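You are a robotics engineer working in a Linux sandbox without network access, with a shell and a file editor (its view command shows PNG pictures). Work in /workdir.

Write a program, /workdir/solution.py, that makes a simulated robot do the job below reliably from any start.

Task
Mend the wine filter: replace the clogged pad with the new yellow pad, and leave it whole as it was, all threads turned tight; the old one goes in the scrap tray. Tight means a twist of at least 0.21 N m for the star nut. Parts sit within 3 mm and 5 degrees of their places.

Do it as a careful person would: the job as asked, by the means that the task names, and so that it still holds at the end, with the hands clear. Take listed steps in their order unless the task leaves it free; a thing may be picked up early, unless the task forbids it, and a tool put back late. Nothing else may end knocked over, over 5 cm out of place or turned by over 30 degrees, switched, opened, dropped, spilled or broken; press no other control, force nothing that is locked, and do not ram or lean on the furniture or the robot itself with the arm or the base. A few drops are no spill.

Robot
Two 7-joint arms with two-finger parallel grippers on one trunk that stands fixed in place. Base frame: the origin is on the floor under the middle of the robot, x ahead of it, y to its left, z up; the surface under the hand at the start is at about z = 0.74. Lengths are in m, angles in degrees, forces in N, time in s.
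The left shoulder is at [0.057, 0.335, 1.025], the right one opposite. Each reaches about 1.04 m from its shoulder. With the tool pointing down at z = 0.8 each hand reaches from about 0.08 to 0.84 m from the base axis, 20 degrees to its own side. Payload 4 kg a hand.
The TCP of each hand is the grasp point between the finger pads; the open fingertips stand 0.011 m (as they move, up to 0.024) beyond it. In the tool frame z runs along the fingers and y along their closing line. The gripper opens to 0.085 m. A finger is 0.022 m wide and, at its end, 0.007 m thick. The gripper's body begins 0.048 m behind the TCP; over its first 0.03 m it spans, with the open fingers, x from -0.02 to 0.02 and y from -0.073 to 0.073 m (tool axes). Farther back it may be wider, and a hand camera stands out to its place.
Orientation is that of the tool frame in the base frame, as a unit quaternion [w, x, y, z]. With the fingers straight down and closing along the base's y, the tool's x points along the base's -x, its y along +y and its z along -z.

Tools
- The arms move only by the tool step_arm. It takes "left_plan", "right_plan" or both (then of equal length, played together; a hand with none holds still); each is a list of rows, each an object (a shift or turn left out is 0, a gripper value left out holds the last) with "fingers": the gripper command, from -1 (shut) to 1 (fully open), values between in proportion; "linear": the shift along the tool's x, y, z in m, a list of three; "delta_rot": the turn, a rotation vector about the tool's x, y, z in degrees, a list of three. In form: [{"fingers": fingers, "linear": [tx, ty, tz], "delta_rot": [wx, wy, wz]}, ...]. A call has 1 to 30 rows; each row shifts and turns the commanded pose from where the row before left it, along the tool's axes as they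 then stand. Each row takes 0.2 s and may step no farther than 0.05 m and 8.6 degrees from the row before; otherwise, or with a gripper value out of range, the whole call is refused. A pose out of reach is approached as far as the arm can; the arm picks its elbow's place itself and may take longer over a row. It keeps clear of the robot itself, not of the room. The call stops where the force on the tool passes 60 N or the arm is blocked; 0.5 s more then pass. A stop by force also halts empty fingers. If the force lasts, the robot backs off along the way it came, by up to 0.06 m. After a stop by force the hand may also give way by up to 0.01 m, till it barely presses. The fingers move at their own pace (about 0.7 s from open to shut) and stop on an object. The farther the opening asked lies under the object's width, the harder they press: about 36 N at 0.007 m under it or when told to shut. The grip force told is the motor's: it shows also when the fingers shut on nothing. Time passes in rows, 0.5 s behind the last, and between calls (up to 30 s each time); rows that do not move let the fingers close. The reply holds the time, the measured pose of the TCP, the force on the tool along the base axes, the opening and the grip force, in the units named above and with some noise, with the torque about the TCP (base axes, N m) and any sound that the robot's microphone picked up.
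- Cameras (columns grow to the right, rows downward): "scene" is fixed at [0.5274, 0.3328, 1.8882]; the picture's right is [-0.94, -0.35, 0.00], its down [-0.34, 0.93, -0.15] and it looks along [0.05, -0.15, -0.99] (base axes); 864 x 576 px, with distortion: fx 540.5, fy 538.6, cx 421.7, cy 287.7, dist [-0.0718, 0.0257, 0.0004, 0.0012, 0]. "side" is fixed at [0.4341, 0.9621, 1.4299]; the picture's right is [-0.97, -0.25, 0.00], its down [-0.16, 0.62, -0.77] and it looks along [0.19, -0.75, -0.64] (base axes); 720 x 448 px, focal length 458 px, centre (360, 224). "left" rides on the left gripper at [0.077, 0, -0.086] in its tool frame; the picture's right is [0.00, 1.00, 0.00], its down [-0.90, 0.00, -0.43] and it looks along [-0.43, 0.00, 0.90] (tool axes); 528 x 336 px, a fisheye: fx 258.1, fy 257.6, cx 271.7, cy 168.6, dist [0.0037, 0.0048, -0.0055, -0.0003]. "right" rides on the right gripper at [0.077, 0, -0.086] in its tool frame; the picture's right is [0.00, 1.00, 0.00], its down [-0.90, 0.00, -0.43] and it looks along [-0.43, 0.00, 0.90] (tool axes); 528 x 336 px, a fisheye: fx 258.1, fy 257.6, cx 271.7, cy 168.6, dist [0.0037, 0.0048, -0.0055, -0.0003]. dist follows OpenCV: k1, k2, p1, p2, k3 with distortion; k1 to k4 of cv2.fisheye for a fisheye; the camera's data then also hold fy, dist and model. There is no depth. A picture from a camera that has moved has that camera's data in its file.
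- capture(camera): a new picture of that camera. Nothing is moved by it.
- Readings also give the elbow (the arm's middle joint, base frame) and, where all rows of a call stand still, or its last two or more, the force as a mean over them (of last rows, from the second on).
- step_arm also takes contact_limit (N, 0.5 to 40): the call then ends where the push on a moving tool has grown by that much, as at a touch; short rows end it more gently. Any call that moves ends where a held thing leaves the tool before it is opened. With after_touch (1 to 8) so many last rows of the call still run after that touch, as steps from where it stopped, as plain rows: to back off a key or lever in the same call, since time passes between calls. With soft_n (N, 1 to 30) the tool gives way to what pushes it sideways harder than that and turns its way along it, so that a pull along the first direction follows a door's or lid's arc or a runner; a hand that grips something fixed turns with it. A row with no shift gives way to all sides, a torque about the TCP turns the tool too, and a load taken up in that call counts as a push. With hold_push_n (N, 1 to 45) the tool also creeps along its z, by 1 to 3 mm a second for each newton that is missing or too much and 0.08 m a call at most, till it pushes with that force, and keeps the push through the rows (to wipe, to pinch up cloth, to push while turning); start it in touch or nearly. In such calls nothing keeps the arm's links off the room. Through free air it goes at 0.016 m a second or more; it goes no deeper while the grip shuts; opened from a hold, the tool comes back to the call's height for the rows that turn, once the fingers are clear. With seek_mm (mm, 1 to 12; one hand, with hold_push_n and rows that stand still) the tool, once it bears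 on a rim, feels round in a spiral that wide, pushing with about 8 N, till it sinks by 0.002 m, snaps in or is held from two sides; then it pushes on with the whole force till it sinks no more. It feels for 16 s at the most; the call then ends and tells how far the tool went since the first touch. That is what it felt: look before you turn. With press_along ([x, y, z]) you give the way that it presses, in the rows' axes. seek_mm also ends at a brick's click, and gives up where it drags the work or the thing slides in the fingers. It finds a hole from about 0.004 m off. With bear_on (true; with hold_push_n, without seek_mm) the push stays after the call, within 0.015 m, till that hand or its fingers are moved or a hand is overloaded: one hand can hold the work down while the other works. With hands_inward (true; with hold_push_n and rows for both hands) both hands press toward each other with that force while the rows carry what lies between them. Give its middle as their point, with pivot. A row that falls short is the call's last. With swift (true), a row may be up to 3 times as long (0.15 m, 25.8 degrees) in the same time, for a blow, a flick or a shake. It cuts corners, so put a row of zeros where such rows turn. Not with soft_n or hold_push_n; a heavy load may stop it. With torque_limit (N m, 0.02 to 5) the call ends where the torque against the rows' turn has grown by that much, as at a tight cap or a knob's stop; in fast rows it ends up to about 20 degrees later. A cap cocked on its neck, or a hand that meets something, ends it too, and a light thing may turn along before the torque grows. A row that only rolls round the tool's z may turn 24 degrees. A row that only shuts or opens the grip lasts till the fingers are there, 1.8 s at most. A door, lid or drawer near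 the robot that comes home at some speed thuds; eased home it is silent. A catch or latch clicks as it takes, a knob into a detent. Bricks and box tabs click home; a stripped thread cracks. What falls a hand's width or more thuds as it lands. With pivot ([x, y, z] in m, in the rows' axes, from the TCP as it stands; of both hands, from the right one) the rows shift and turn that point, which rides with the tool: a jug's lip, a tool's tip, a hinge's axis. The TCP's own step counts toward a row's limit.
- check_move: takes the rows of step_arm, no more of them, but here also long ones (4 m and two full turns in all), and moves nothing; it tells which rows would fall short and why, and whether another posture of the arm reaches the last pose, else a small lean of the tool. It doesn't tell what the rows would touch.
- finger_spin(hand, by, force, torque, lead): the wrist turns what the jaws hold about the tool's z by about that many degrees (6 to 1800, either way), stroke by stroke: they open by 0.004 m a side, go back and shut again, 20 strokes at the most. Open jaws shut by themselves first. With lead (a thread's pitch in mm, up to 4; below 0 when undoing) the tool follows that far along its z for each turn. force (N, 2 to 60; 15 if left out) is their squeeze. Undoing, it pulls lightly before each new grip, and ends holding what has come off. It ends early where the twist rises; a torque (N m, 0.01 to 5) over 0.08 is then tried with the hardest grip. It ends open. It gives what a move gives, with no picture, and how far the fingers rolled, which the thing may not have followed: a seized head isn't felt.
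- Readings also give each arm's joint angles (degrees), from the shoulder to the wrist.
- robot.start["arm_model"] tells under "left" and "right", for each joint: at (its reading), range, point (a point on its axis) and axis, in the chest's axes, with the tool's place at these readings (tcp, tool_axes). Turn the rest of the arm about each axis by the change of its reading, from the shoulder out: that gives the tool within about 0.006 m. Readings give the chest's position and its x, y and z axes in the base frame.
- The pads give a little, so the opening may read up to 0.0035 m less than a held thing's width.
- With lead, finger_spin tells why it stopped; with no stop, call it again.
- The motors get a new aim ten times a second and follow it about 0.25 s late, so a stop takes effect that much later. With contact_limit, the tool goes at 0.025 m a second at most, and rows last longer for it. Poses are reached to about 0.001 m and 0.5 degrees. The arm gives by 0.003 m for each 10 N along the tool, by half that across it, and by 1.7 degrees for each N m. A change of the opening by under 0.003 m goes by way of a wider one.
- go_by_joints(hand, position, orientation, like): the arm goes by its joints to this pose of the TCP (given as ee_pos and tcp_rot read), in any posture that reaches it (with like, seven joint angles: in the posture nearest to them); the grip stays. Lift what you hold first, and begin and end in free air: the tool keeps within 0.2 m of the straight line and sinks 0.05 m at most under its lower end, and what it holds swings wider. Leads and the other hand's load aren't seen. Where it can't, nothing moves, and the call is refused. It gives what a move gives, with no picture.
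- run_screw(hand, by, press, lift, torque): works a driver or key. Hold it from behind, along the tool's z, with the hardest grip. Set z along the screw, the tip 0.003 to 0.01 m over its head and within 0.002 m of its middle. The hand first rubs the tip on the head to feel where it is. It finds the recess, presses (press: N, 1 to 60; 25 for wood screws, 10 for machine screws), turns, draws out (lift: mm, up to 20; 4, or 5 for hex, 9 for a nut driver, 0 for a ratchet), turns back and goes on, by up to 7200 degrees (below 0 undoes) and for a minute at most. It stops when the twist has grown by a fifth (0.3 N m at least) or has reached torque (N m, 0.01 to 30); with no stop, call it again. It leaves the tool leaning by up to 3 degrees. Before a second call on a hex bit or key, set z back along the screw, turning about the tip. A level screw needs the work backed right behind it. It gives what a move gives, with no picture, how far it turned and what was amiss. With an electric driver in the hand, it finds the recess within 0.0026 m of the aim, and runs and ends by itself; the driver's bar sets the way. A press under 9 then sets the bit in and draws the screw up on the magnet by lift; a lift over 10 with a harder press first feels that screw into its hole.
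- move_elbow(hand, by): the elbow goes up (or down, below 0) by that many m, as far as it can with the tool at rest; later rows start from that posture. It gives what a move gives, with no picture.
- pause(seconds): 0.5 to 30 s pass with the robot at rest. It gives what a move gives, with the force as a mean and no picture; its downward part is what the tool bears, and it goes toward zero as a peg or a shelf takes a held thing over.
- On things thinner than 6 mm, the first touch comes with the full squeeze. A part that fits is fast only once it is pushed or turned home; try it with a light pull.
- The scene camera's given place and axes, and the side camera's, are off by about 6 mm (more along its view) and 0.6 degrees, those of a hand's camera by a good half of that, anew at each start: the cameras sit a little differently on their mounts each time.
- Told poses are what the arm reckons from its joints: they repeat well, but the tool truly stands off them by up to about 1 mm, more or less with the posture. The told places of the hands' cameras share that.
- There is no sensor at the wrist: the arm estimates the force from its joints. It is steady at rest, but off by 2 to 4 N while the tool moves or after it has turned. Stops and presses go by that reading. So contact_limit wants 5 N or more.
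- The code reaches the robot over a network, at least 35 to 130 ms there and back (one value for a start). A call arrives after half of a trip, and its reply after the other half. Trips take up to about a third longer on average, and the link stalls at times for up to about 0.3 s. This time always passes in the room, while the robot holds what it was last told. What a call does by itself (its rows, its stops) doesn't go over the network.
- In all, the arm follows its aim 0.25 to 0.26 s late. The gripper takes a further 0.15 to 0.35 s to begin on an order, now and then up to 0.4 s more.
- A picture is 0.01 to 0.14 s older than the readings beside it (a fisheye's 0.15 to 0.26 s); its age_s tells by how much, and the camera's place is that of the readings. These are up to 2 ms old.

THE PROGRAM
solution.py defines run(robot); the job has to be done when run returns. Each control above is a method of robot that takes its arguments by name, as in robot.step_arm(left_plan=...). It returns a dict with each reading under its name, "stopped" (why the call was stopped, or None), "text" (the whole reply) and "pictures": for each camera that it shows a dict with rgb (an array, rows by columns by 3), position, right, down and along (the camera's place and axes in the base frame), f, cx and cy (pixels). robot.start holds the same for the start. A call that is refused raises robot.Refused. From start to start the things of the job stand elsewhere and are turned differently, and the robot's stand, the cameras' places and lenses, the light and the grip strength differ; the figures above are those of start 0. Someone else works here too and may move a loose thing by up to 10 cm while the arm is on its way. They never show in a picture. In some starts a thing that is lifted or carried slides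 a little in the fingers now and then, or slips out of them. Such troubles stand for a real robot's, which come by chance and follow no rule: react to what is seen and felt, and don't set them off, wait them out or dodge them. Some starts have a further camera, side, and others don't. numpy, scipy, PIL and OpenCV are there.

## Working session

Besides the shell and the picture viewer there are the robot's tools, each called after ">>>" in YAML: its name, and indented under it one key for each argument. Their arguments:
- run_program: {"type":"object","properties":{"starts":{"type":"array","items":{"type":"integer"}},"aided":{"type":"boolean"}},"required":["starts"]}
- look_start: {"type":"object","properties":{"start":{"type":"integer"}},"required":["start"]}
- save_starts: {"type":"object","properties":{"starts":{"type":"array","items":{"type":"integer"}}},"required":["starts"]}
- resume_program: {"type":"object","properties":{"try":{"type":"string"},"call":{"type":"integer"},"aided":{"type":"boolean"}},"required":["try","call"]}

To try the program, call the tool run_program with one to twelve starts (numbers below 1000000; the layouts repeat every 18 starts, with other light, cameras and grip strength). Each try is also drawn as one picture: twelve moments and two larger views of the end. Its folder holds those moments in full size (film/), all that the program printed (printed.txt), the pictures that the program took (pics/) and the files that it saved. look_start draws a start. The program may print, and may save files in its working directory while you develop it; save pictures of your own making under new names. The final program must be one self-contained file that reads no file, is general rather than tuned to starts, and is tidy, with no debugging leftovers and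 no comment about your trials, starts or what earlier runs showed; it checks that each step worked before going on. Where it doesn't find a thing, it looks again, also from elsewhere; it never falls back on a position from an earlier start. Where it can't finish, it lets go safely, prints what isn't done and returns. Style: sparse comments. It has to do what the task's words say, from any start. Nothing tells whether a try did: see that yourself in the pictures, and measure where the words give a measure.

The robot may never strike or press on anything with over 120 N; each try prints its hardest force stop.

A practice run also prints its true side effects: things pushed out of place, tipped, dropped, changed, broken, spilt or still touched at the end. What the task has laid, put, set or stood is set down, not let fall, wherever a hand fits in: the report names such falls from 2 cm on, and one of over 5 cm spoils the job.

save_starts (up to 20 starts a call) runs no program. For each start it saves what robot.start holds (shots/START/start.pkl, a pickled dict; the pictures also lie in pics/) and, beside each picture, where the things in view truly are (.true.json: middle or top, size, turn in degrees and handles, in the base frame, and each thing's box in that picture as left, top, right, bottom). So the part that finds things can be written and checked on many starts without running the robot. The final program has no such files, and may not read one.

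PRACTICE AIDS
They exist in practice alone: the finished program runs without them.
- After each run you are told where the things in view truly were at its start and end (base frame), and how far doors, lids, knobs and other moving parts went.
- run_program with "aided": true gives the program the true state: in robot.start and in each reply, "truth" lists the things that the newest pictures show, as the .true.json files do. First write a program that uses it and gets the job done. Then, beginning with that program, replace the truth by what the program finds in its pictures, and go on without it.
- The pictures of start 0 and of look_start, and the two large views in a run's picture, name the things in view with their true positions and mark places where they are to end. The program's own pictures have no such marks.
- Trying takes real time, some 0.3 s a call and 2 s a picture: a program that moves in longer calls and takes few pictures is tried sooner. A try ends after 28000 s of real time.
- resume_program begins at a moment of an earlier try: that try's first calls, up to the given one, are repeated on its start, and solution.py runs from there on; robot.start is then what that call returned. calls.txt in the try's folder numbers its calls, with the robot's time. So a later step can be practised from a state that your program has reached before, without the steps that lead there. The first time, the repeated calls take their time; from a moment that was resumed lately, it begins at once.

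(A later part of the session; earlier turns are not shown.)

>>> run_program:
  starts: [100,101,102,103,104,105,106,107,108,109,110,111]

```text
start 100: the program ran to its end; ended at 907 s after 485 calls; force stops 0; side effects: none; picture: runs/023_start100/film.png
truly, at the start (base frame, m): filter base middle [0.693, 0.165, 0.78], turned -93.0 degrees; yellow pad middle [0.578, 0.477, 0.764], turned -102.0 degrees; red filter plate middle [0.706, 0.165, 0.786], turned -93.0 degrees; white pad middle [0.706, 0.165, 0.794], turned -93.0 degrees; filter head middle [0.706, 0.165, 0.832], turned -93.0 degrees; star nut middle [0.71, 0.234, 0.821], turned -93.0 degrees; star nut middle [0.703, 0.095, 0.821], turned -93.0 degrees; clogged pad middle [0.706, 0.165, 0.778], turned -93.0 degrees; scrap top [0.581, -0.154, 0.744], turned -69.0 degrees; scrap tray middle [0.581, -0.154, 0.751], turned -69.0 degrees; pad board middle [0.651, 0.461, 0.751], turned -102.0 degrees
truly, at the end (base frame, m): filter base middle [0.693, 0.165, 0.78], turned -93.0 degrees; yellow pad middle [0.706, 0.165, 0.778], turned -92.0 degrees; red filter plate middle [0.707, 0.165, 0.786], turned -93.0 degrees; white pad middle [0.707, 0.163, 0.794], turned -93.0 degrees; filter head middle [0.706, 0.163, 0.832], turned -93.0 degrees; star nut middle [0.71, 0.234, 0.821], turned 130.0 degrees; star nut middle [0.703, 0.095, 0.821], turned 107.0 degrees; clogged pad middle [0.581, -0.154, 0.746], turned -69.0 degrees; scrap top [0.582, -0.156, 0.744], turned -69.0 degrees; muslin middle [0.4, -0.533, 0.759], its own corners [[0.305, -0.573, 0.741], [0.348, -0.5, 0.741], [0.453, -0.509, 0.741], [0.394, -0.604, 0.742]], 23% lying open; blue glass cloth middle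 [0.575, -0.557, 0.76], its own corners [[0.573, -0.56, 0.741], [0.619, -0.44, 0.758], [0.627, -0.485, 0.771], [0.477, -0.613, 0.741]], 22% lying open; pad board middle [0.651, 0.461, 0.751], turned -102.0 degrees
The filter is mended.

start 101: the program ran to its end; ended at 858 s after 491 calls; force stops 0; side effects: none; picture: runs/023_start101/film.png
truly, at the start (base frame, m): filter base middle [0.663, 0.17, 0.78], turned -115.0 degrees; yellow pad middle [0.519, 0.47, 0.764], turned -91.0 degrees; red filter plate middle [0.675, 0.164, 0.786], turned -115.0 degrees; white pad middle [0.675, 0.164, 0.794], turned -115.0 degrees; filter head middle [0.675, 0.164, 0.832], turned -115.0 degrees; star nut middle [0.705, 0.227, 0.821], turned -115.0 degrees; star nut middle [0.646, 0.101, 0.821], turned -115.0 degrees; clogged pad middle [0.675, 0.164, 0.778], turned -115.0 degrees; scrap top [0.531, -0.149, 0.744], turned -94.0 degrees; scrap tray middle [0.531, -0.149, 0.751], turned -94.0 degrees; pad board middle [0.594, 0.47, 0.751], turned -91.0 degrees
truly, at the end (base frame, m): filter base middle [0.663, 0.17, 0.78], turned -115.0 degrees; yellow pad middle [0.676, 0.165, 0.778], turned -116.0 degrees; red filter plate middle [0.676, 0.165, 0.786], turned -116.0 degrees; white pad middle [0.675, 0.165, 0.794], turned -115.0 degrees; filter head middle [0.676, 0.164, 0.832], turned -115.0 degrees; star nut middle [0.705, 0.227, 0.821], turned 130.0 degrees; star nut middle [0.646, 0.101, 0.821], turned 98.0 degrees; clogged pad middle [0.53, -0.145, 0.746], turned -94.0 degrees; scrap top [0.532, -0.15, 0.744], turned -94.0 degrees; muslin middle [0.35, -0.533, 0.759], its own corners [[0.255, -0.573, 0.741], [0.298, -0.5, 0.741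], [0.403, -0.508, 0.741], [0.344, -0.604, 0.742]], 23% lying open; blue glass cloth middle [0.526, -0.557, 0.76], its own corners [[0.523, -0.56, 0.741], [0.57, -0.44, 0.758], [0.578, -0.485, 0.771], [0.427, -0.613, 0.741]], 22% lying open; pad board middle [0.594, 0.47, 0.751], turned -91.0 degrees
The filter is mended.

start 102: the program ran to its end; ended at 86 s after 53 calls; force stops 0; side effects: none; picture: runs/023_start102/film.png
truly, at the start (base frame, m): filter base middle [0.616, 0.154, 0.78], turned -71.0 degrees; yellow pad middle [0.602, 0.497, 0.764], turned -91.0 degrees; red filter plate middle [0.629, 0.158, 0.786], turned -71.0 degrees; white pad middle [0.629, 0.158, 0.794], turned -71.0 degrees; filter head middle [0.629, 0.158, 0.832], turned -71.0 degrees; star nut middle [0.605, 0.224, 0.821], turned -71.0 degrees; star nut middle [0.652, 0.092, 0.821], turned -71.0 degrees; clogged pad middle [0.629, 0.158, 0.778], turned -71.0 degrees; scrap top [0.617, -0.141, 0.744], turned -102.0 degrees; scrap tray middle [0.617, -0.141, 0.751], turned -102.0 degrees
truly, at the end (base frame, m): filter base middle [0.616, 0.154, 0.78], turned -71.0 degrees; yellow pad middle [0.602, 0.497, 0.764], turned -91.0 degrees; red filter plate middle [0.629, 0.158, 0.786], turned -71.0 degrees; white pad middle [0.629, 0.158, 0.794], turned -71.0 degrees; filter head middle [0.629, 0.158, 0.832], turned -71.0 degrees; star nut middle [0.605, 0.224, 0.821], turned -71.0 degrees; star nut middle [0.652, 0.092, 0.821], turned -71.0 degrees; clogged pad middle [0.629, 0.158, 0.778], turned -71.0 degrees; scrap top [0.617, -0.141, 0.744], turned -102.0 degrees; muslin middle [0.4, -0.533, 0.759], its own corners [[0.305, -0.573, 0.741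], [0.348, -0.5, 0.741], [0.453, -0.508, 0.741], [0.394, -0.604, 0.742]], 23% lying open; blue glass cloth middle [0.576, -0.557, 0.76], its own corners [[0.573, -0.56, 0.741], [0.62, -0.44, 0.758], [0.628, -0.485, 0.771], [0.477, -0.613, 0.741]], 22% lying open; pad board middle [0.677, 0.496, 0.751], turned -91.0 degrees
Stopped, as the filter cannot be measured. Not done: measure the filter; take off the first nut; take off the second nut; take off the head; take off the white pad; take off the red plate; put the clogged pad in the scrap tray; fit the yellow pad; fit the red plate; fit the white pad; fit the head; screw on the first nut; screw on the second nut; tighten the nuts; check the filter.

start 103: the program ran to its end; ended at 881 s after 492 calls; force stops 0; side effects: none; picture: runs/023_start103/film.png
truly, at the start (base frame, m): filter base middle [0.615, 0.199, 0.78], turned -86.0 degrees; yellow pad middle [0.593, 0.45, 0.764], turned -87.0 degrees; red filter plate middle [0.628, 0.2, 0.786], turned -86.0 degrees; white pad middle [0.628, 0.2, 0.794], turned -86.0 degrees; filter head middle [0.628, 0.2, 0.832], turned -86.0 degrees; star nut middle [0.624, 0.27, 0.821], turned -86.0 degrees; star nut middle [0.633, 0.13, 0.821], turned -86.0 degrees; clogged pad middle [0.628, 0.2, 0.778], turned -86.0 degrees; scrap top [0.606, -0.16, 0.744], turned -82.0 degrees; scrap tray middle [0.606, -0.16, 0.751], turned -82.0 degrees
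truly, at the end (base frame, m): filter base middle [0.615, 0.199, 0.78], turned -86.0 degrees; yellow pad middle [0.628, 0.199, 0.778], turned -87.0 degrees; red filter plate middle [0.629, 0.2, 0.786], turned -87.0 degrees; white pad middle [0.629, 0.2, 0.794], turned -87.0 degrees; filter head middle [0.629, 0.199, 0.832], turned -87.0 degrees; star nut middle [0.624, 0.27, 0.821], turned 140.0 degrees; star nut middle [0.633, 0.13, 0.821], turned 81.0 degrees; clogged pad middle [0.609, -0.16, 0.746], turned -82.0 degrees; scrap top [0.607, -0.161, 0.744], turned -82.0 degrees; muslin middle [0.4, -0.533, 0.759], its own corners [[0.305, -0.573, 0.741], [0.348, -0.5, 0.741], [0.453, -0.509, 0.741], [0.394, -0.604, 0.742]], 23% lying open; blue glass cloth middle [0.575, -0.557, 0.76], its own corners [[0.573, -0.56, 0.741], [0.619, -0.44, 0.758], [0.627, -0.485, 0.771], [0.477, -0.613, 0.741]], 22% lying open; pad board middle [0.667, 0.453, 0.751], turned -87.0 degrees
The filter is mended.

start 104: the program ran to its end; ended at 884 s after 521 calls; force stops 0; side effects: none; picture: runs/023_start104/film.png
truly, at the start (base frame, m): filter base middle [0.629, 0.163, 0.78], turned -52.0 degrees; yellow pad middle [0.572, 0.464, 0.764], turned -83.0 degrees; red filter plate middle [0.64, 0.171, 0.786], turned -52.0 degrees; white pad middle [0.64, 0.171, 0.794], turned -52.0 degrees; filter head middle [0.64, 0.171, 0.832], turned -52.0 degrees; star nut middle [0.597, 0.226, 0.821], turned -52.0 degrees; star nut middle [0.683, 0.116, 0.821], turned -52.0 degrees; clogged pad middle [0.64, 0.171, 0.778], turned -52.0 degrees; scrap top [0.593, -0.147, 0.744], turned -79.0 degrees; scrap tray middle [0.593, -0.147, 0.751], turned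 -79.0 degrees
truly, at the end (base frame, m): filter base middle [0.629, 0.163, 0.78], turned -52.0 degrees; yellow pad middle [0.641, 0.171, 0.778], turned -52.0 degrees; red filter plate middle [0.641, 0.172, 0.786], turned -52.0 degrees; white pad middle [0.641, 0.171, 0.794], turned -52.0 degrees; filter head middle [0.641, 0.17, 0.832], turned -52.0 degrees; star nut middle [0.597, 0.226, 0.821], turned -148.0 degrees; star nut middle [0.683, 0.116, 0.821], turned 154.0 degrees; clogged pad middle [0.591, -0.148, 0.746], turned -80.0 degrees; scrap top [0.594, -0.148, 0.744], turned -79.0 degrees; muslin middle [0.4, -0.533, 0.759], its own corners [[0.305, -0.573, 0.741], [0.348, -0.5, 0.741], [0.453, -0.509, 0.741], [0.394, -0.604, 0.742]], 23% lying open; blue glass cloth middle [0.575, -0.557, 0.76], its own corners [[0.573, -0.56, 0.741], [0.619, -0.44, 0.758], [0.627, -0.485, 0.771], [0.477, -0.613, 0.741]], 22% lying open; pad board middle [0.646, 0.474, 0.751], turned -83.0 degrees
The filter is mended.

start 105: the program ran to its end; ended at 866 s after 496 calls; force stops 0; side effects: none; picture: runs/023_start105/film.png
truly, at the start (base frame, m): filter base middle [0.614, 0.218, 0.78], turned -101.0 degrees; yellow pad middle [0.598, 0.515, 0.764], turned -85.0 degrees; red filter plate middle [0.627, 0.215, 0.786], turned -101.0 degrees; white pad middle [0.627, 0.215, 0.794], turned -101.0 degrees; filter head middle [0.627, 0.215, 0.832], turned -101.0 degrees; star nut middle [0.641, 0.284, 0.821], turned -101.0 degrees; star nut middle [0.614, 0.147, 0.821], turned -101.0 degrees; clogged pad middle [0.627, 0.215, 0.778], turned -101.0 degrees; scrap top [0.625, -0.074, 0.744], turned -99.0 degrees; scrap tray middle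 [0.625, -0.074, 0.751], turned -99.0 degrees
truly, at the end (base frame, m): filter base middle [0.614, 0.218, 0.78], turned -101.0 degrees; yellow pad middle [0.627, 0.215, 0.778], turned -101.0 degrees; red filter plate middle [0.627, 0.214, 0.786], turned -101.0 degrees; white pad middle [0.626, 0.214, 0.794], turned -101.0 degrees; filter head middle [0.627, 0.214, 0.832], turned -101.0 degrees; star nut middle [0.641, 0.284, 0.821], turned 135.0 degrees; star nut middle [0.614, 0.147, 0.821], turned 83.0 degrees; clogged pad middle [0.625, -0.073, 0.746], turned -99.0 degrees; scrap top [0.627, -0.075, 0.744], turned -99.0 degrees; muslin middle [0.4, -0.483, 0.759], its own corners [[0.305, -0.523, 0.741], [0.348, -0.45, 0.741], [0.453, -0.458, 0.741], [0.394, -0.554, 0.742]], 23% lying open; blue glass cloth middle [0.576, -0.507, 0.76], its own corners [[0.573, -0.51, 0.741], [0.62, -0.39, 0.758], [0.628, -0.435, 0.771], [0.477, -0.563, 0.741]], 22% lying open
Starting the step again: the red plate has slipped.
The filter is mended.

start 106: the program ran to its end; ended at 501 s after 260 calls; force stops 0; side effects: none; picture: runs/023_start106/film.png
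truly, at the start (base frame, m): filter base middle [0.596, 0.187, 0.78], turned -96.0 degrees; yellow pad middle [0.569, 0.474, 0.764], turned -87.0 degrees; red filter plate middle [0.61, 0.186, 0.786], turned -96.0 degrees; white pad middle [0.61, 0.186, 0.794], turned -96.0 degrees; filter head middle [0.61, 0.186, 0.832], turned -96.0 degrees; star nut middle [0.618, 0.256, 0.821], turned -96.0 degrees; star nut middle [0.602, 0.116, 0.821], turned -96.0 degrees; clogged pad middle [0.61, 0.186, 0.778], turned -96.0 degrees; scrap top [0.625, -0.152, 0.744], turned -68.0 degrees; scrap tray middle [0.625, -0.152, 0.751], turned -68.0 degrees; pad board middle [0.644, 0.478, 0.751], turned -87.0 degrees
truly, at the end (base frame, m): filter base middle [0.596, 0.187, 0.78], turned -96.0 degrees; yellow pad middle [0.381, -0.129, 0.742], turned -90.0 degrees; red filter plate middle [0.342, 0.351, 0.746], turned -90.0 degrees; white pad middle [0.703, 0.483, 0.764], turned -87.0 degrees; filter head middle [0.392, 0.11, 0.776], turned -90.0 degrees; star nut middle [0.466, 0.27, 0.753], turned -96.0 degrees; star nut middle [0.516, 0.01, 0.753], turned -96.0 degrees; clogged pad middle [0.624, -0.151, 0.746], turned -68.0 degrees; scrap top [0.626, -0.153, 0.744], turned -68.0 degrees; muslin middle [0.4, -0.533, 0.759], its own corners [[0.305, -0.573, 0.741], [0.348, -0.5, 0.741], [0.453, -0.508, 0.741], [0.394, -0.604, 0.742]], 23% lying open; blue glass cloth middle [0.576, -0.557, 0.76], its own corners [[0.573, -0.56, 0.741], [0.62, -0.44, 0.758], [0.628, -0.485, 0.771], [0.477, -0.613, 0.741]], 22% lying open; pad board middle [0.644, 0.478, 0.751], turned -87.0 degrees
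Stopped, as the yellow pad cannot be found. Not done: fit the yellow pad; fit the red plate; fit the white pad; fit the head; screw on the first nut; screw on the second nut; tighten the nuts; check the filter.

start 107: the program ran to its end; ended at 523 s after 316 calls; force stops 0; side effects: none; picture: runs/023_start107/film.png
truly, at the start (base frame, m): filter base middle [0.514, 0.14, 0.78], turned -103.0 degrees; yellow pad middle [0.536, 0.455, 0.764], turned -97.0 degrees; red filter plate middle [0.527, 0.137, 0.786], turned -103.0 degrees; white pad middle [0.527, 0.137, 0.794], turned -103.0 degrees; filter head middle [0.527, 0.137, 0.832], turned -103.0 degrees; star nut middle [0.543, 0.205, 0.821], turned -103.0 degrees; star nut middle [0.511, 0.069, 0.821], turned -103.0 degrees; clogged pad middle [0.527, 0.137, 0.778], turned -103.0 degrees; scrap top [0.556, -0.183, 0.744], turned -86.0 degrees; scrap tray middle [0.556, -0.183, 0.751], turned -86.0 degrees
truly, at the end (base frame, m): filter base middle [0.528, 0.067, 0.78], turned -121.0 degrees; yellow pad middle [0.539, 0.061, 0.778], turned -121.0 degrees; red filter plate middle [0.54, 0.061, 0.786], turned -121.0 degrees; white pad middle [0.534, 0.196, 0.77], turned -7.0 degrees; filter head middle [0.363, 0.421, 0.776], turned -90.0 degrees; star nut middle [0.397, 0.241, 0.753], turned -42.0 degrees; star nut middle [0.415, -0.018, 0.753], turned -43.0 degrees; clogged pad middle [0.559, -0.188, 0.746], turned -85.0 degrees; scrap top [0.556, -0.193, 0.744], turned -85.0 degrees; muslin middle [0.35, -0.583, 0.759], its own corners [[0.255, -0.623, 0.741], [0.298, -0.55, 0.741], [0.403, -0.558, 0.741], [0.344, -0.654, 0.742]], 23% lying open; blue glass cloth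 middle [0.526, -0.607, 0.76], its own corners [[0.523, -0.61, 0.741], [0.57, -0.49, 0.758], [0.578, -0.535, 0.771], [0.427, -0.663, 0.741]], 22% lying open; pad board middle [0.61, 0.446, 0.751], turned -97.0 degrees
Starting the step again: the white pad has slipped.
Stopped, as the white pad cannot be picked up. Not done: fit the white pad; fit the head; screw on the first nut; screw on the second nut; tighten the nuts; check the filter.

start 108: the program ran to its end; ended at 879 s after 490 calls; force stops 0; side effects: none; picture: runs/023_start108/film.png
truly, at the start (base frame, m): filter base middle [0.699, 0.195, 0.78], turned -96.0 degrees; yellow pad middle [0.581, 0.49, 0.764], turned -87.0 degrees; red filter plate middle [0.712, 0.194, 0.786], turned -96.0 degrees; white pad middle [0.712, 0.194, 0.794], turned -96.0 degrees; filter head middle [0.712, 0.194, 0.832], turned -96.0 degrees; star nut middle [0.719, 0.263, 0.821], turned -96.0 degrees; star nut middle [0.706, 0.124, 0.821], turned -96.0 degrees; clogged pad middle [0.712, 0.194, 0.778], turned -96.0 degrees; scrap top [0.625, -0.158, 0.744], turned -98.0 degrees; scrap tray middle [0.625, -0.158, 0.751], turned -98.0 degrees
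truly, at the end (base frame, m): filter base middle [0.699, 0.195, 0.78], turned -96.0 degrees; yellow pad middle [0.712, 0.193, 0.778], turned -96.0 degrees; red filter plate middle [0.713, 0.193, 0.786], turned -96.0 degrees; white pad middle [0.714, 0.193, 0.794], turned -96.0 degrees; filter head middle [0.713, 0.192, 0.832], turned -96.0 degrees; star nut middle [0.72, 0.263, 0.821], turned 124.0 degrees; star nut middle [0.706, 0.124, 0.821], turned 96.0 degrees; clogged pad middle [0.615, -0.157, 0.746], turned -98.0 degrees; scrap top [0.625, -0.159, 0.744], turned -98.0 degrees; muslin middle [0.4, -0.533, 0.759], its own corners [[0.305, -0.573, 0.741], [0.348, -0.5, 0.741], [0.453, -0.508, 0.741], [0.394, -0.604, 0.742]], 23% lying open; blue glass cloth middle [0.576, -0.557, 0.76], its own corners [[0.573, -0.56, 0.741], [0.62, -0.44, 0.758], [0.628, -0.485, 0.771], [0.477, -0.613, 0.741]], 22% lying open; pad board middle [0.656, 0.495, 0.751], turned -87.0 degrees
The filter is mended.

start 109: the program ran to its end; ended at 900 s after 513 calls; force stops 0; side effects: none; picture: runs/023_start109/film.png
truly, at the start (base frame, m): filter base middle [0.642, 0.094, 0.78], turned -99.0 degrees; yellow pad middle [0.513, 0.386, 0.764], turned -99.0 degrees; red filter plate middle [0.655, 0.092, 0.786], turned -99.0 degrees; white pad middle [0.655, 0.092, 0.794], turned -99.0 degrees; filter head middle [0.655, 0.092, 0.832], turned -99.0 degrees; star nut middle [0.666, 0.161, 0.821], turned -99.0 degrees; star nut middle [0.645, 0.022, 0.821], turned -99.0 degrees; clogged pad middle [0.655, 0.092, 0.778], turned -99.0 degrees; scrap top [0.571, -0.205, 0.744], turned -92.0 degrees; pad board middle [0.587, 0.374, 0.751],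 turned -99.0 degrees; scrap tray middle [0.571, -0.205, 0.751], turned -92.0 degrees
truly, at the end (base frame, m): filter base middle [0.642, 0.094, 0.78], turned -99.0 degrees; yellow pad middle [0.655, 0.091, 0.778], turned -99.0 degrees; red filter plate middle [0.655, 0.092, 0.786], turned -99.0 degrees; white pad middle [0.655, 0.091, 0.794], turned -99.0 degrees; filter head middle [0.655, 0.091, 0.832], turned -98.0 degrees; star nut middle [0.666, 0.161, 0.821], turned 138.0 degrees; star nut middle [0.645, 0.022, 0.821], turned 102.0 degrees; clogged pad middle [0.573, -0.204, 0.746], turned -93.0 degrees; scrap top [0.573, -0.206, 0.744], turned -93.0 degrees; muslin middle [0.35, -0.633, 0.759], its own corners [[0.255, -0.673, 0.741], [0.298, -0.6, 0.741], [0.403, -0.608, 0.741], [0.344, -0.704, 0.742]], 23% lying open; pad board middle [0.587, 0.374, 0.751], turned -99.0 degrees; blue glass cloth middle [0.526, -0.657, 0.76], its own corners [[0.523, -0.66, 0.741], [0.57, -0.54, 0.758], [0.578, -0.585, 0.771], [0.427, -0.713, 0.741]], 22% lying open
The filter is mended.

start 110: the program ran to its end; ended at 823 s after 484 calls; force stops 0; side effects: none; picture: runs/023_start110/film.png
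truly, at the start (base frame, m): filter base middle [0.526, 0.166, 0.78], turned -55.0 degrees; yellow pad middle [0.559, 0.486, 0.764], turned -89.0 degrees; red filter plate middle [0.537, 0.174, 0.786], turned -55.0 degrees; white pad middle [0.537, 0.174, 0.794], turned -55.0 degrees; filter head middle [0.537, 0.174, 0.832], turned -55.0 degrees; star nut middle [0.497, 0.231, 0.821], turned -55.0 degrees; star nut middle [0.578, 0.117, 0.821], turned -55.0 degrees; clogged pad middle [0.537, 0.174, 0.778], turned -55.0 degrees; scrap top [0.572, -0.156, 0.744], turned -69.0 degrees; pad board middle [0.634, 0.488, 0.751], turned -89.0 degrees
truly, at the end (base frame, m): filter base middle [0.526, 0.166, 0.78], turned -55.0 degrees; yellow pad middle [0.538, 0.175, 0.778], turned -55.0 degrees; red filter plate middle [0.539, 0.174, 0.786], turned -55.0 degrees; white pad middle [0.538, 0.174, 0.794], turned -55.0 degrees; filter head middle [0.539, 0.173, 0.832], turned -55.0 degrees; star nut middle [0.497, 0.231, 0.821], turned -144.0 degrees; star nut middle [0.578, 0.117, 0.821], turned 85.0 degrees; clogged pad middle [0.572, -0.155, 0.746], turned -69.0 degrees; scrap top [0.573, -0.156, 0.744], turned -69.0 degrees; muslin middle [0.35, -0.533, 0.759], its own corners [[0.255, -0.573, 0.741], [0.298, -0.5, 0.741], [0.403, -0.509, 0.741], [0.344, -0.604, 0.742]], 23% lying open; blue glass cloth middle [0.525, -0.557, 0.76], its own corners [[0.523, -0.56, 0.741], [0.569, -0.44, 0.758], [0.577, -0.485, 0.771], [0.427, -0.613, 0.741]], 22% lying open; pad board middle [0.634, 0.488, 0.751], turned -89.0 degrees
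The filter is mended.

start 111: the program ran to its end; ended at 1008 s after 559 calls; force stops 0; side effects: none; picture: runs/023_start111/film.png
truly, at the start (base frame, m): filter base middle [0.68, 0.15, 0.78], turned -97.0 degrees; yellow pad middle [0.593, 0.457, 0.764], turned -99.0 degrees; red filter plate middle [0.693, 0.148, 0.786], turned -97.0 degrees; white pad middle [0.693, 0.148, 0.794], turned -97.0 degrees; filter head middle [0.693, 0.148, 0.832], turned -97.0 degrees; star nut middle [0.701, 0.218, 0.821], turned -97.0 degrees; star nut middle [0.685, 0.079, 0.821], turned -97.0 degrees; clogged pad middle [0.693, 0.148, 0.778], turned -97.0 degrees; scrap top [0.628, -0.15, 0.744], turned -95.0 degrees; scrap tray middle [0.628, -0.15, 0.751], turned -95.0 degrees
truly, at the end (base frame, m): filter base middle [0.68, 0.15, 0.78], turned -96.0 degrees; yellow pad middle [0.694, 0.147, 0.778], turned -97.0 degrees; red filter plate middle [0.694, 0.147, 0.786], turned -96.0 degrees; white pad middle [0.694, 0.147, 0.794], turned -96.0 degrees; filter head middle [0.694, 0.147, 0.832], turned -96.0 degrees; star nut middle [0.701, 0.218, 0.821], turned 109.0 degrees; star nut middle [0.686, 0.079, 0.821], turned 112.0 degrees; clogged pad middle [0.631, -0.151, 0.746], turned -95.0 degrees; scrap top [0.629, -0.151, 0.744], turned -95.0 degrees; muslin middle [0.4, -0.533, 0.759], its own corners [[0.305, -0.573, 0.741], [0.348, -0.5, 0.741], [0.453, -0.508, 0.741], [0.394, -0.604, 0.742]], 23% lying open; blue glass cloth middle [0.576, -0.557, 0.76], its own corners [[0.573, -0.56, 0.741], [0.62, -0.44, 0.758], [0.628, -0.485, 0.771], [0.477, -0.613, 0.741]], 22% lying open; pad board middle [0.668, 0.446, 0.751], turned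 -99.0 degrees
The filter is mended.
```

```bash
cd /workdir && cp solution.py dev/fallback_023.py && ls runs/023_start102 runs/023_start102/pics && cat runs/023_start102/calls.txt | cut -c1-160 | head -60; cat dev/harness.py; cat dev/tv.py; cat dev/t19.py
```

```text
runs/023_start102:
calls.txt
film
film.png
pics
printed.txt
solution.py

runs/023_start102/pics:
000_left.json
000_left.png
000_right.json
000_right.png
000_scene.json
000_scene.png
000_side.json
000_side.png
006_left.json
006_left.png
010_left.json
010_left.png
013_left.json
013_left.png
017_left.json
017_left.png
020_left.json
020_left.png
024_left.json
024_left.png
027_left.json
027_left.png
031_left.json
031_left.png
034_left.json
034_left.png
038_left.json
038_left.png
041_left.json
041_left.png
045_left.json
045_left.png
049_left.json
049_left.png
052_left.json
052_left.png
056_left.json
056_left.png
059_left.json
059_left.png
1 4.6 s step_arm
2 17.1 s go_by_joints
3 19.8 s step_arm
4 20.8 s pause
5 20.9 s capture
6 22.3 s step_arm
7 23.4 s pause
8 23.4 s capture
9 25.8 s step_arm
10 26.9 s pause
11 27.0 s capture
12 31.6 s step_arm
13 32.7 s pause
14 32.7 s capture
15 35.3 s step_arm
16 36.4 s pause
17 36.5 s capture
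18 37.5 s step_arm
19 38.6 s pause
20 38.7 s capture
21 39.5 s step_arm
22 40.6 s pause
23 40.7 s capture
24 45.7 s step_arm
25 46.8 s pause
26 46.9 s capture
27 49.4 s step_arm
28 50.4 s pause
29 50.5 s capture
30 55.1 s step_arm
31 56.2 s pause
32 56.3 s capture
33 58.9 s step_arm
34 60.0 s pause
35 60.0 s capture
36 61.1 s step_arm
37 62.2 s pause
38 62.2 s capture
39 67.6 s step_arm
40 68.7 s pause
41 68.7 s capture
42 71.2 s step_arm
43 72.2 s pause
44 72.3 s capture
45 76.9 s step_arm
46 78.0 s pause
47 78.1 s capture
48 80.7 s step_arm
49 81.8 s pause
50 81.9 s capture
51 82.8 s step_arm
52 83.5 s step_arm
53 85.9 s step_arm


# ================= DEV
import pickle, time, sys, os, base64, traceback
np.set_printoptions(precision=2, suppress=True, linewidth=200)
ALL = {s.name: s for s in [BASE, TRAY, BOARD, CLOGGED, YELLOW, PLATE, WHITE, HEAD, *NUTS]}
_T0 = time.time(); _LOG = open('log.txt', 'w'); _N = [CALL0, 0]; _TRUTH = [[]]
def L(*a):
    print(*a, file=_LOG); _LOG.flush()
def ps(T): return '(%.1f %.1f %.1f|%.2f t%.1f)' % (*(T[:3, 3] * 1e3), yaw_of(T), tilt_of(T))
def pt(T): return ps(T @ DOWN)
class Spy:
    def __init__(s, r): s.r = r; s.start = r.start; s.Refused = r.Refused
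    def __getattr__(s, name):
        def call(**k):
            r = getattr(s.r, name)(**k); _N[0] += 1
            if r.get('truth'): _TRUTH[0] = r['truth']
            if name == 'capture':
                _N[1] += 1; p = dict(r['pictures']['left']); rgb = p.pop('rgb')
                p['png'] = cv2.imencode('.png', np.asarray(rgb))[1].tobytes()
                pickle.dump({'p': p, 'truth': r.get('truth'), 'opening': JOB.hand.opening, 'state': state(JOB)}, open('c%03d.pkl' % _N[0], 'wb'))
                L('  #%d capture' % _N[0]); return r
            f = sys._getframe(1); who = []
            while f and f.f_code.co_name not in ('run', '<lambda>') and len(who) < 4: who.append(f.f_code.co_name); f = f.f_back
            w, x, y, z = r['left_tcp_rot']; T = shift(*r['left_ee_pos']); T[:3, :3] = Rotation.from_quat([x, y, z, w]).as_matrix()
            ex = [l for l in r['text'].split('\n') if not l.startswith(('left_', 'right_', 'time', 'chest', 'left joints allow', 'right joints allow'))]
            L('  #%d %s t%.0f/%d %s j1 %.0f j7 %.0f F%s T%.2f w%.1f/%.0f %s %s' % (_N[0], '<'.join(w for w in who if w != 'play'), r['time'], time.time() - _T0, pt(T), r['left_joint angles'][0], r['left_joint angles'][6], np.round(r['left_force'], 1), r['left_wrist_torque'][2], r['left_grip_width'] * 1e3, r['left_finger_force'], (r['stopped'] or '')[:110], ex or ''))
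            return r
        return call
def state(j):
    return dict(mount=j.mount, on_tool=j.on_tool, tint=j.first_view.table_tint, where={k.name: v for k, v in j.where.items()}, stack=[k.name for k in j.stack], held=j.held and j.held.name, lost=j.lost and j.lost.name, in_hand=j.in_hand, girth=j.girth, doubt=j.doubt, flats={k.name: v for k, v in j.flats.items()}, taken={k.name: v for k, v in j.taken_from.items()})
def truth_of(shape):
    n = {'red plate': 'red filter plate', 'filter base': 'filter base'}.get(shape.name, 'star nut' if shape.small else shape.name)
    return [(t['centre'], t['yaw'], t['tilt']) for t in _TRUTH[0] if t['name'] == n]
_spot, _refit, _seated = Job.spot, Job.refit, Job.seated
def spot(self, shape, view, near=None, **k):
    p = _spot(self, shape, view, near, **k)
    f = self.fit(shape, view, p, LYING, reaches=(2, 2)) if p is not None else None
    L('    spot', shape.name, p is not None and ps(p) + ' n%d sh%.2f' % (f.count, f.share), 'exp', near is not None and ps(near), truth_of(shape) or ''); return p
def refit(self, view):
    b = self.in_hand; r = _refit(self, view); f = Fit(self.held, view, view.tool @ self.in_hand, reaches=(2, 2))
    L('    refit', self.held.name, between(np.linalg.inv(self.held.hold), self.in_hand) * [1e3, 1e3, 1e3, 1, 1, 1], 'n%d sh%.2f' % (f.count, f.share), 'KEPT' if b is self.in_hand else '', ps(view.tool @ self.in_hand), truth_of(self.held) or ''); return r
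def seated(self, part):
    r = _seated(self, part); L('    seated', part.name, r, truth_of(part)); return r
Job.spot, Job.refit, Job.seated = spot, refit, seated
_leave=Job.leave_nut
def leave(self, nut, base, **k):
    _leave(self, nut, base, **k)
    if _TRUTH[0]: self.robot.capture(camera='left'); L('   >> left', nut.name, '%.0f' % self.flats[nut], truth_of(nut), truth_of(HEAD))
Job.leave_nut=leave
def run(robot):
    global JOB
    robot = Spy(robot); first = 0
    if RESUME:
        first, st = pickle.loads(base64.b64decode(RESUME))
        job = Job.__new__(Job); job.robot = robot; JOB = job
        job.hand = Hand(robot, 'left', robot.pause(seconds=0.5))
        job.mount, job.on_tool, job.in_hand = st['mount'], st['on_tool'], st['in_hand']
        job.first_view = type('V', (), {'table_tint': st['tint']})
        job.where = {ALL[k]: v for k, v in st['where'].items()}; job.stack = {ALL[k] for k in st['stack']}; job.held = ALL.get(st["held"]); job.lost = ALL.get(st.get("lost")); job.girth = st.get("girth", job.hand.opening); job.doubt = st.get("doubt", 0); job.taken_from = {ALL[k]: v for k, v in st.get("taken", {}).items()}; job.flats = {n: st.get("flats", {}).get(n.name, 0) for n in NUTS}
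    else:
        job = JOB = Job(robot)
    steps = job.steps()
    for i, (name, step) in enumerate(steps):
        if i < first: continue
        if i > LAST: break
        pickle.dump((i, _N[0], state(job)), open('stage%02d.pkl' % i, 'wb')); L('STAGE', i, name, 'at call', _N[0])
        try: job.carry_out(step)
        except Exception as e:
            L(traceback.format_exc()); print('FAILED', i, name, repr(e)); job.withdraw(); return
        if i == 0: L('mount', job.mount * [1e3, 1e3, 1e3, 1, 1, 1], ps(job.where[BASE]))
    pickle.dump((i, _N[0], state(job)), open('stage%02d.pkl' % (i if i > LAST else i + 1), 'wb'))
    if i == len(steps) - 1 <= LAST: job.withdraw()
    print('END', time.time() - _T0)
import sys,pickle,json,time; sys.path.insert(0,'dev')
from vis import *
np.set_printoptions(precision=2,suppress=True,linewidth=200)
def tool_of(d):
    q=d['left_tcp_rot'];T=shift(*d['left_ee_pos']);T[:3,:3]=Rotation.from_quat([*q[1:],q[0]]).as_matrix();return T
def start(s):
    d=pickle.load(open(f'shots/{s}/start.pkl','rb')); p=d['pictures']['left']
    on=np.linalg.inv(tool_of(d))@camera_pose(p)
    return View(p,on,np.zeros(6),0.085),on
def ld(f,on,mount,tint):
    d=pickle.load(open(f,'rb')); v=View(d['pictures']['left'],on,mount,d['before']['left_grip_width'],tint); v.d=d; return v
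def draw(v,fits,k=1.2,tag=''):
    im=v.rgb[:,:,::-1].astype(np.uint8).copy()
    cs,_=cv2.findContours(v.clear.astype(np.uint8),cv2.RETR_LIST,cv2.CHAIN_APPROX_NONE); cv2.drawContours(im,cs,-1,(255,128,0),1)
    im=cv2.resize(im,None,fx=k,fy=k,interpolation=cv2.INTER_CUBIC)
    for sh,f in fits:
        pts,_,_=sh.silhouette(place(np.linalg.inv(f.pose),v.pose[:3,3])); px=v.project(place(f.pose,pts))
        e=Edges(sh,v,f.pose,2); ok=np.zeros(len(px),bool)
        if len(e.points): ok[np.where(e.found)[0][np.abs(e.misses(f.pose))<1]]=1
        for p,o,s in zip(px,ok,e.seen):
            cv2.circle(im,tuple((((p+.5)*k-.5)*16).astype(int)),20,(0,200,0) if o else (255,0,255) if s else (128,128,128),-1,cv2.LINE_AA,4)
    cv2.putText(im,tag,(5,16),0,0.5,(255,0,0),2)
    return im
def grid(ims,cols,out='pics/m.png'):
    ims=list(ims)
    while len(ims)%cols: ims.append(ims[0]*0)
    cv2.imwrite(out,np.vstack([np.hstack(ims[i:i+cols]) for i in range(0,len(ims),cols)]))
def ps(T): return '(%.1f %.1f %.1f | yaw %.2f rx %.2f ry %.2f)'%(*(T[:3,3]*1e3),yaw_of(T),np.degrees(np.arcsin(T[2,1])),-np.degrees(np.arcsin(T[2,0])))
def fs(f): return ps(f.pose)+' n%d sh%.2f'%(f.count,f.share)
ALL = {s.name: s for s in [BASE, TRAY, BOARD, CLOGGED, YELLOW, PLATE, WHITE, HEAD, *NUTS]}
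def cap(run,n,mount=None):
    d=pickle.load(open(f'runs/{run}/c{n:03d}.pkl','rb')); p=d['p']; st=d['state']
    p['rgb']=cv2.imdecode(np.frombuffer(p['png'],np.uint8),1)
    v=View(p,st['on_tool'],st['mount'] if mount is None else mount,d['opening'],st['tint']); v.st=st; v.truth=d['truth']; v.n=n; return v
def caps(run):
    import glob
    return sorted(int(f[-7:-4]) for f in glob.glob(f'runs/{run}/c[0-9][0-9][0-9].pkl'))
from tv import *
exec(open('dev/task.py').read())
def job(v):
    st=v.st; j=Job.__new__(Job); j.mount=st['mount']; j.where={ALL[k]:p for k,p in st['where'].items()}; j.stack={ALL[k] for k in st['stack']}
    j.held=ALL.get(st['held']); j.lost=ALL.get(st['lost']); j.in_hand=st['in_hand']; return j
if __name__=='__main__':
  N=NUTS[1]
  for n in (531,534):
    v=cap('021_start4',n); j=job(v); near=j.where[N]
    height = v.pose[2, 3] - TABLE; centre = place(v.pose, [0, 0, 0.9 * height])
    for g in search(N,v,shift(*centre[:2],TABLE),0.1+height,count=6):
        F=sorted(j.postures(N,v,g),key=lambda f:-f.share)
        print(n,ps(g),[(place(f.pose,[0,0,.013])*1e3,round(tilt_of(f.pose)),round(f.share,2),f.count) for f in F[:3]])
```

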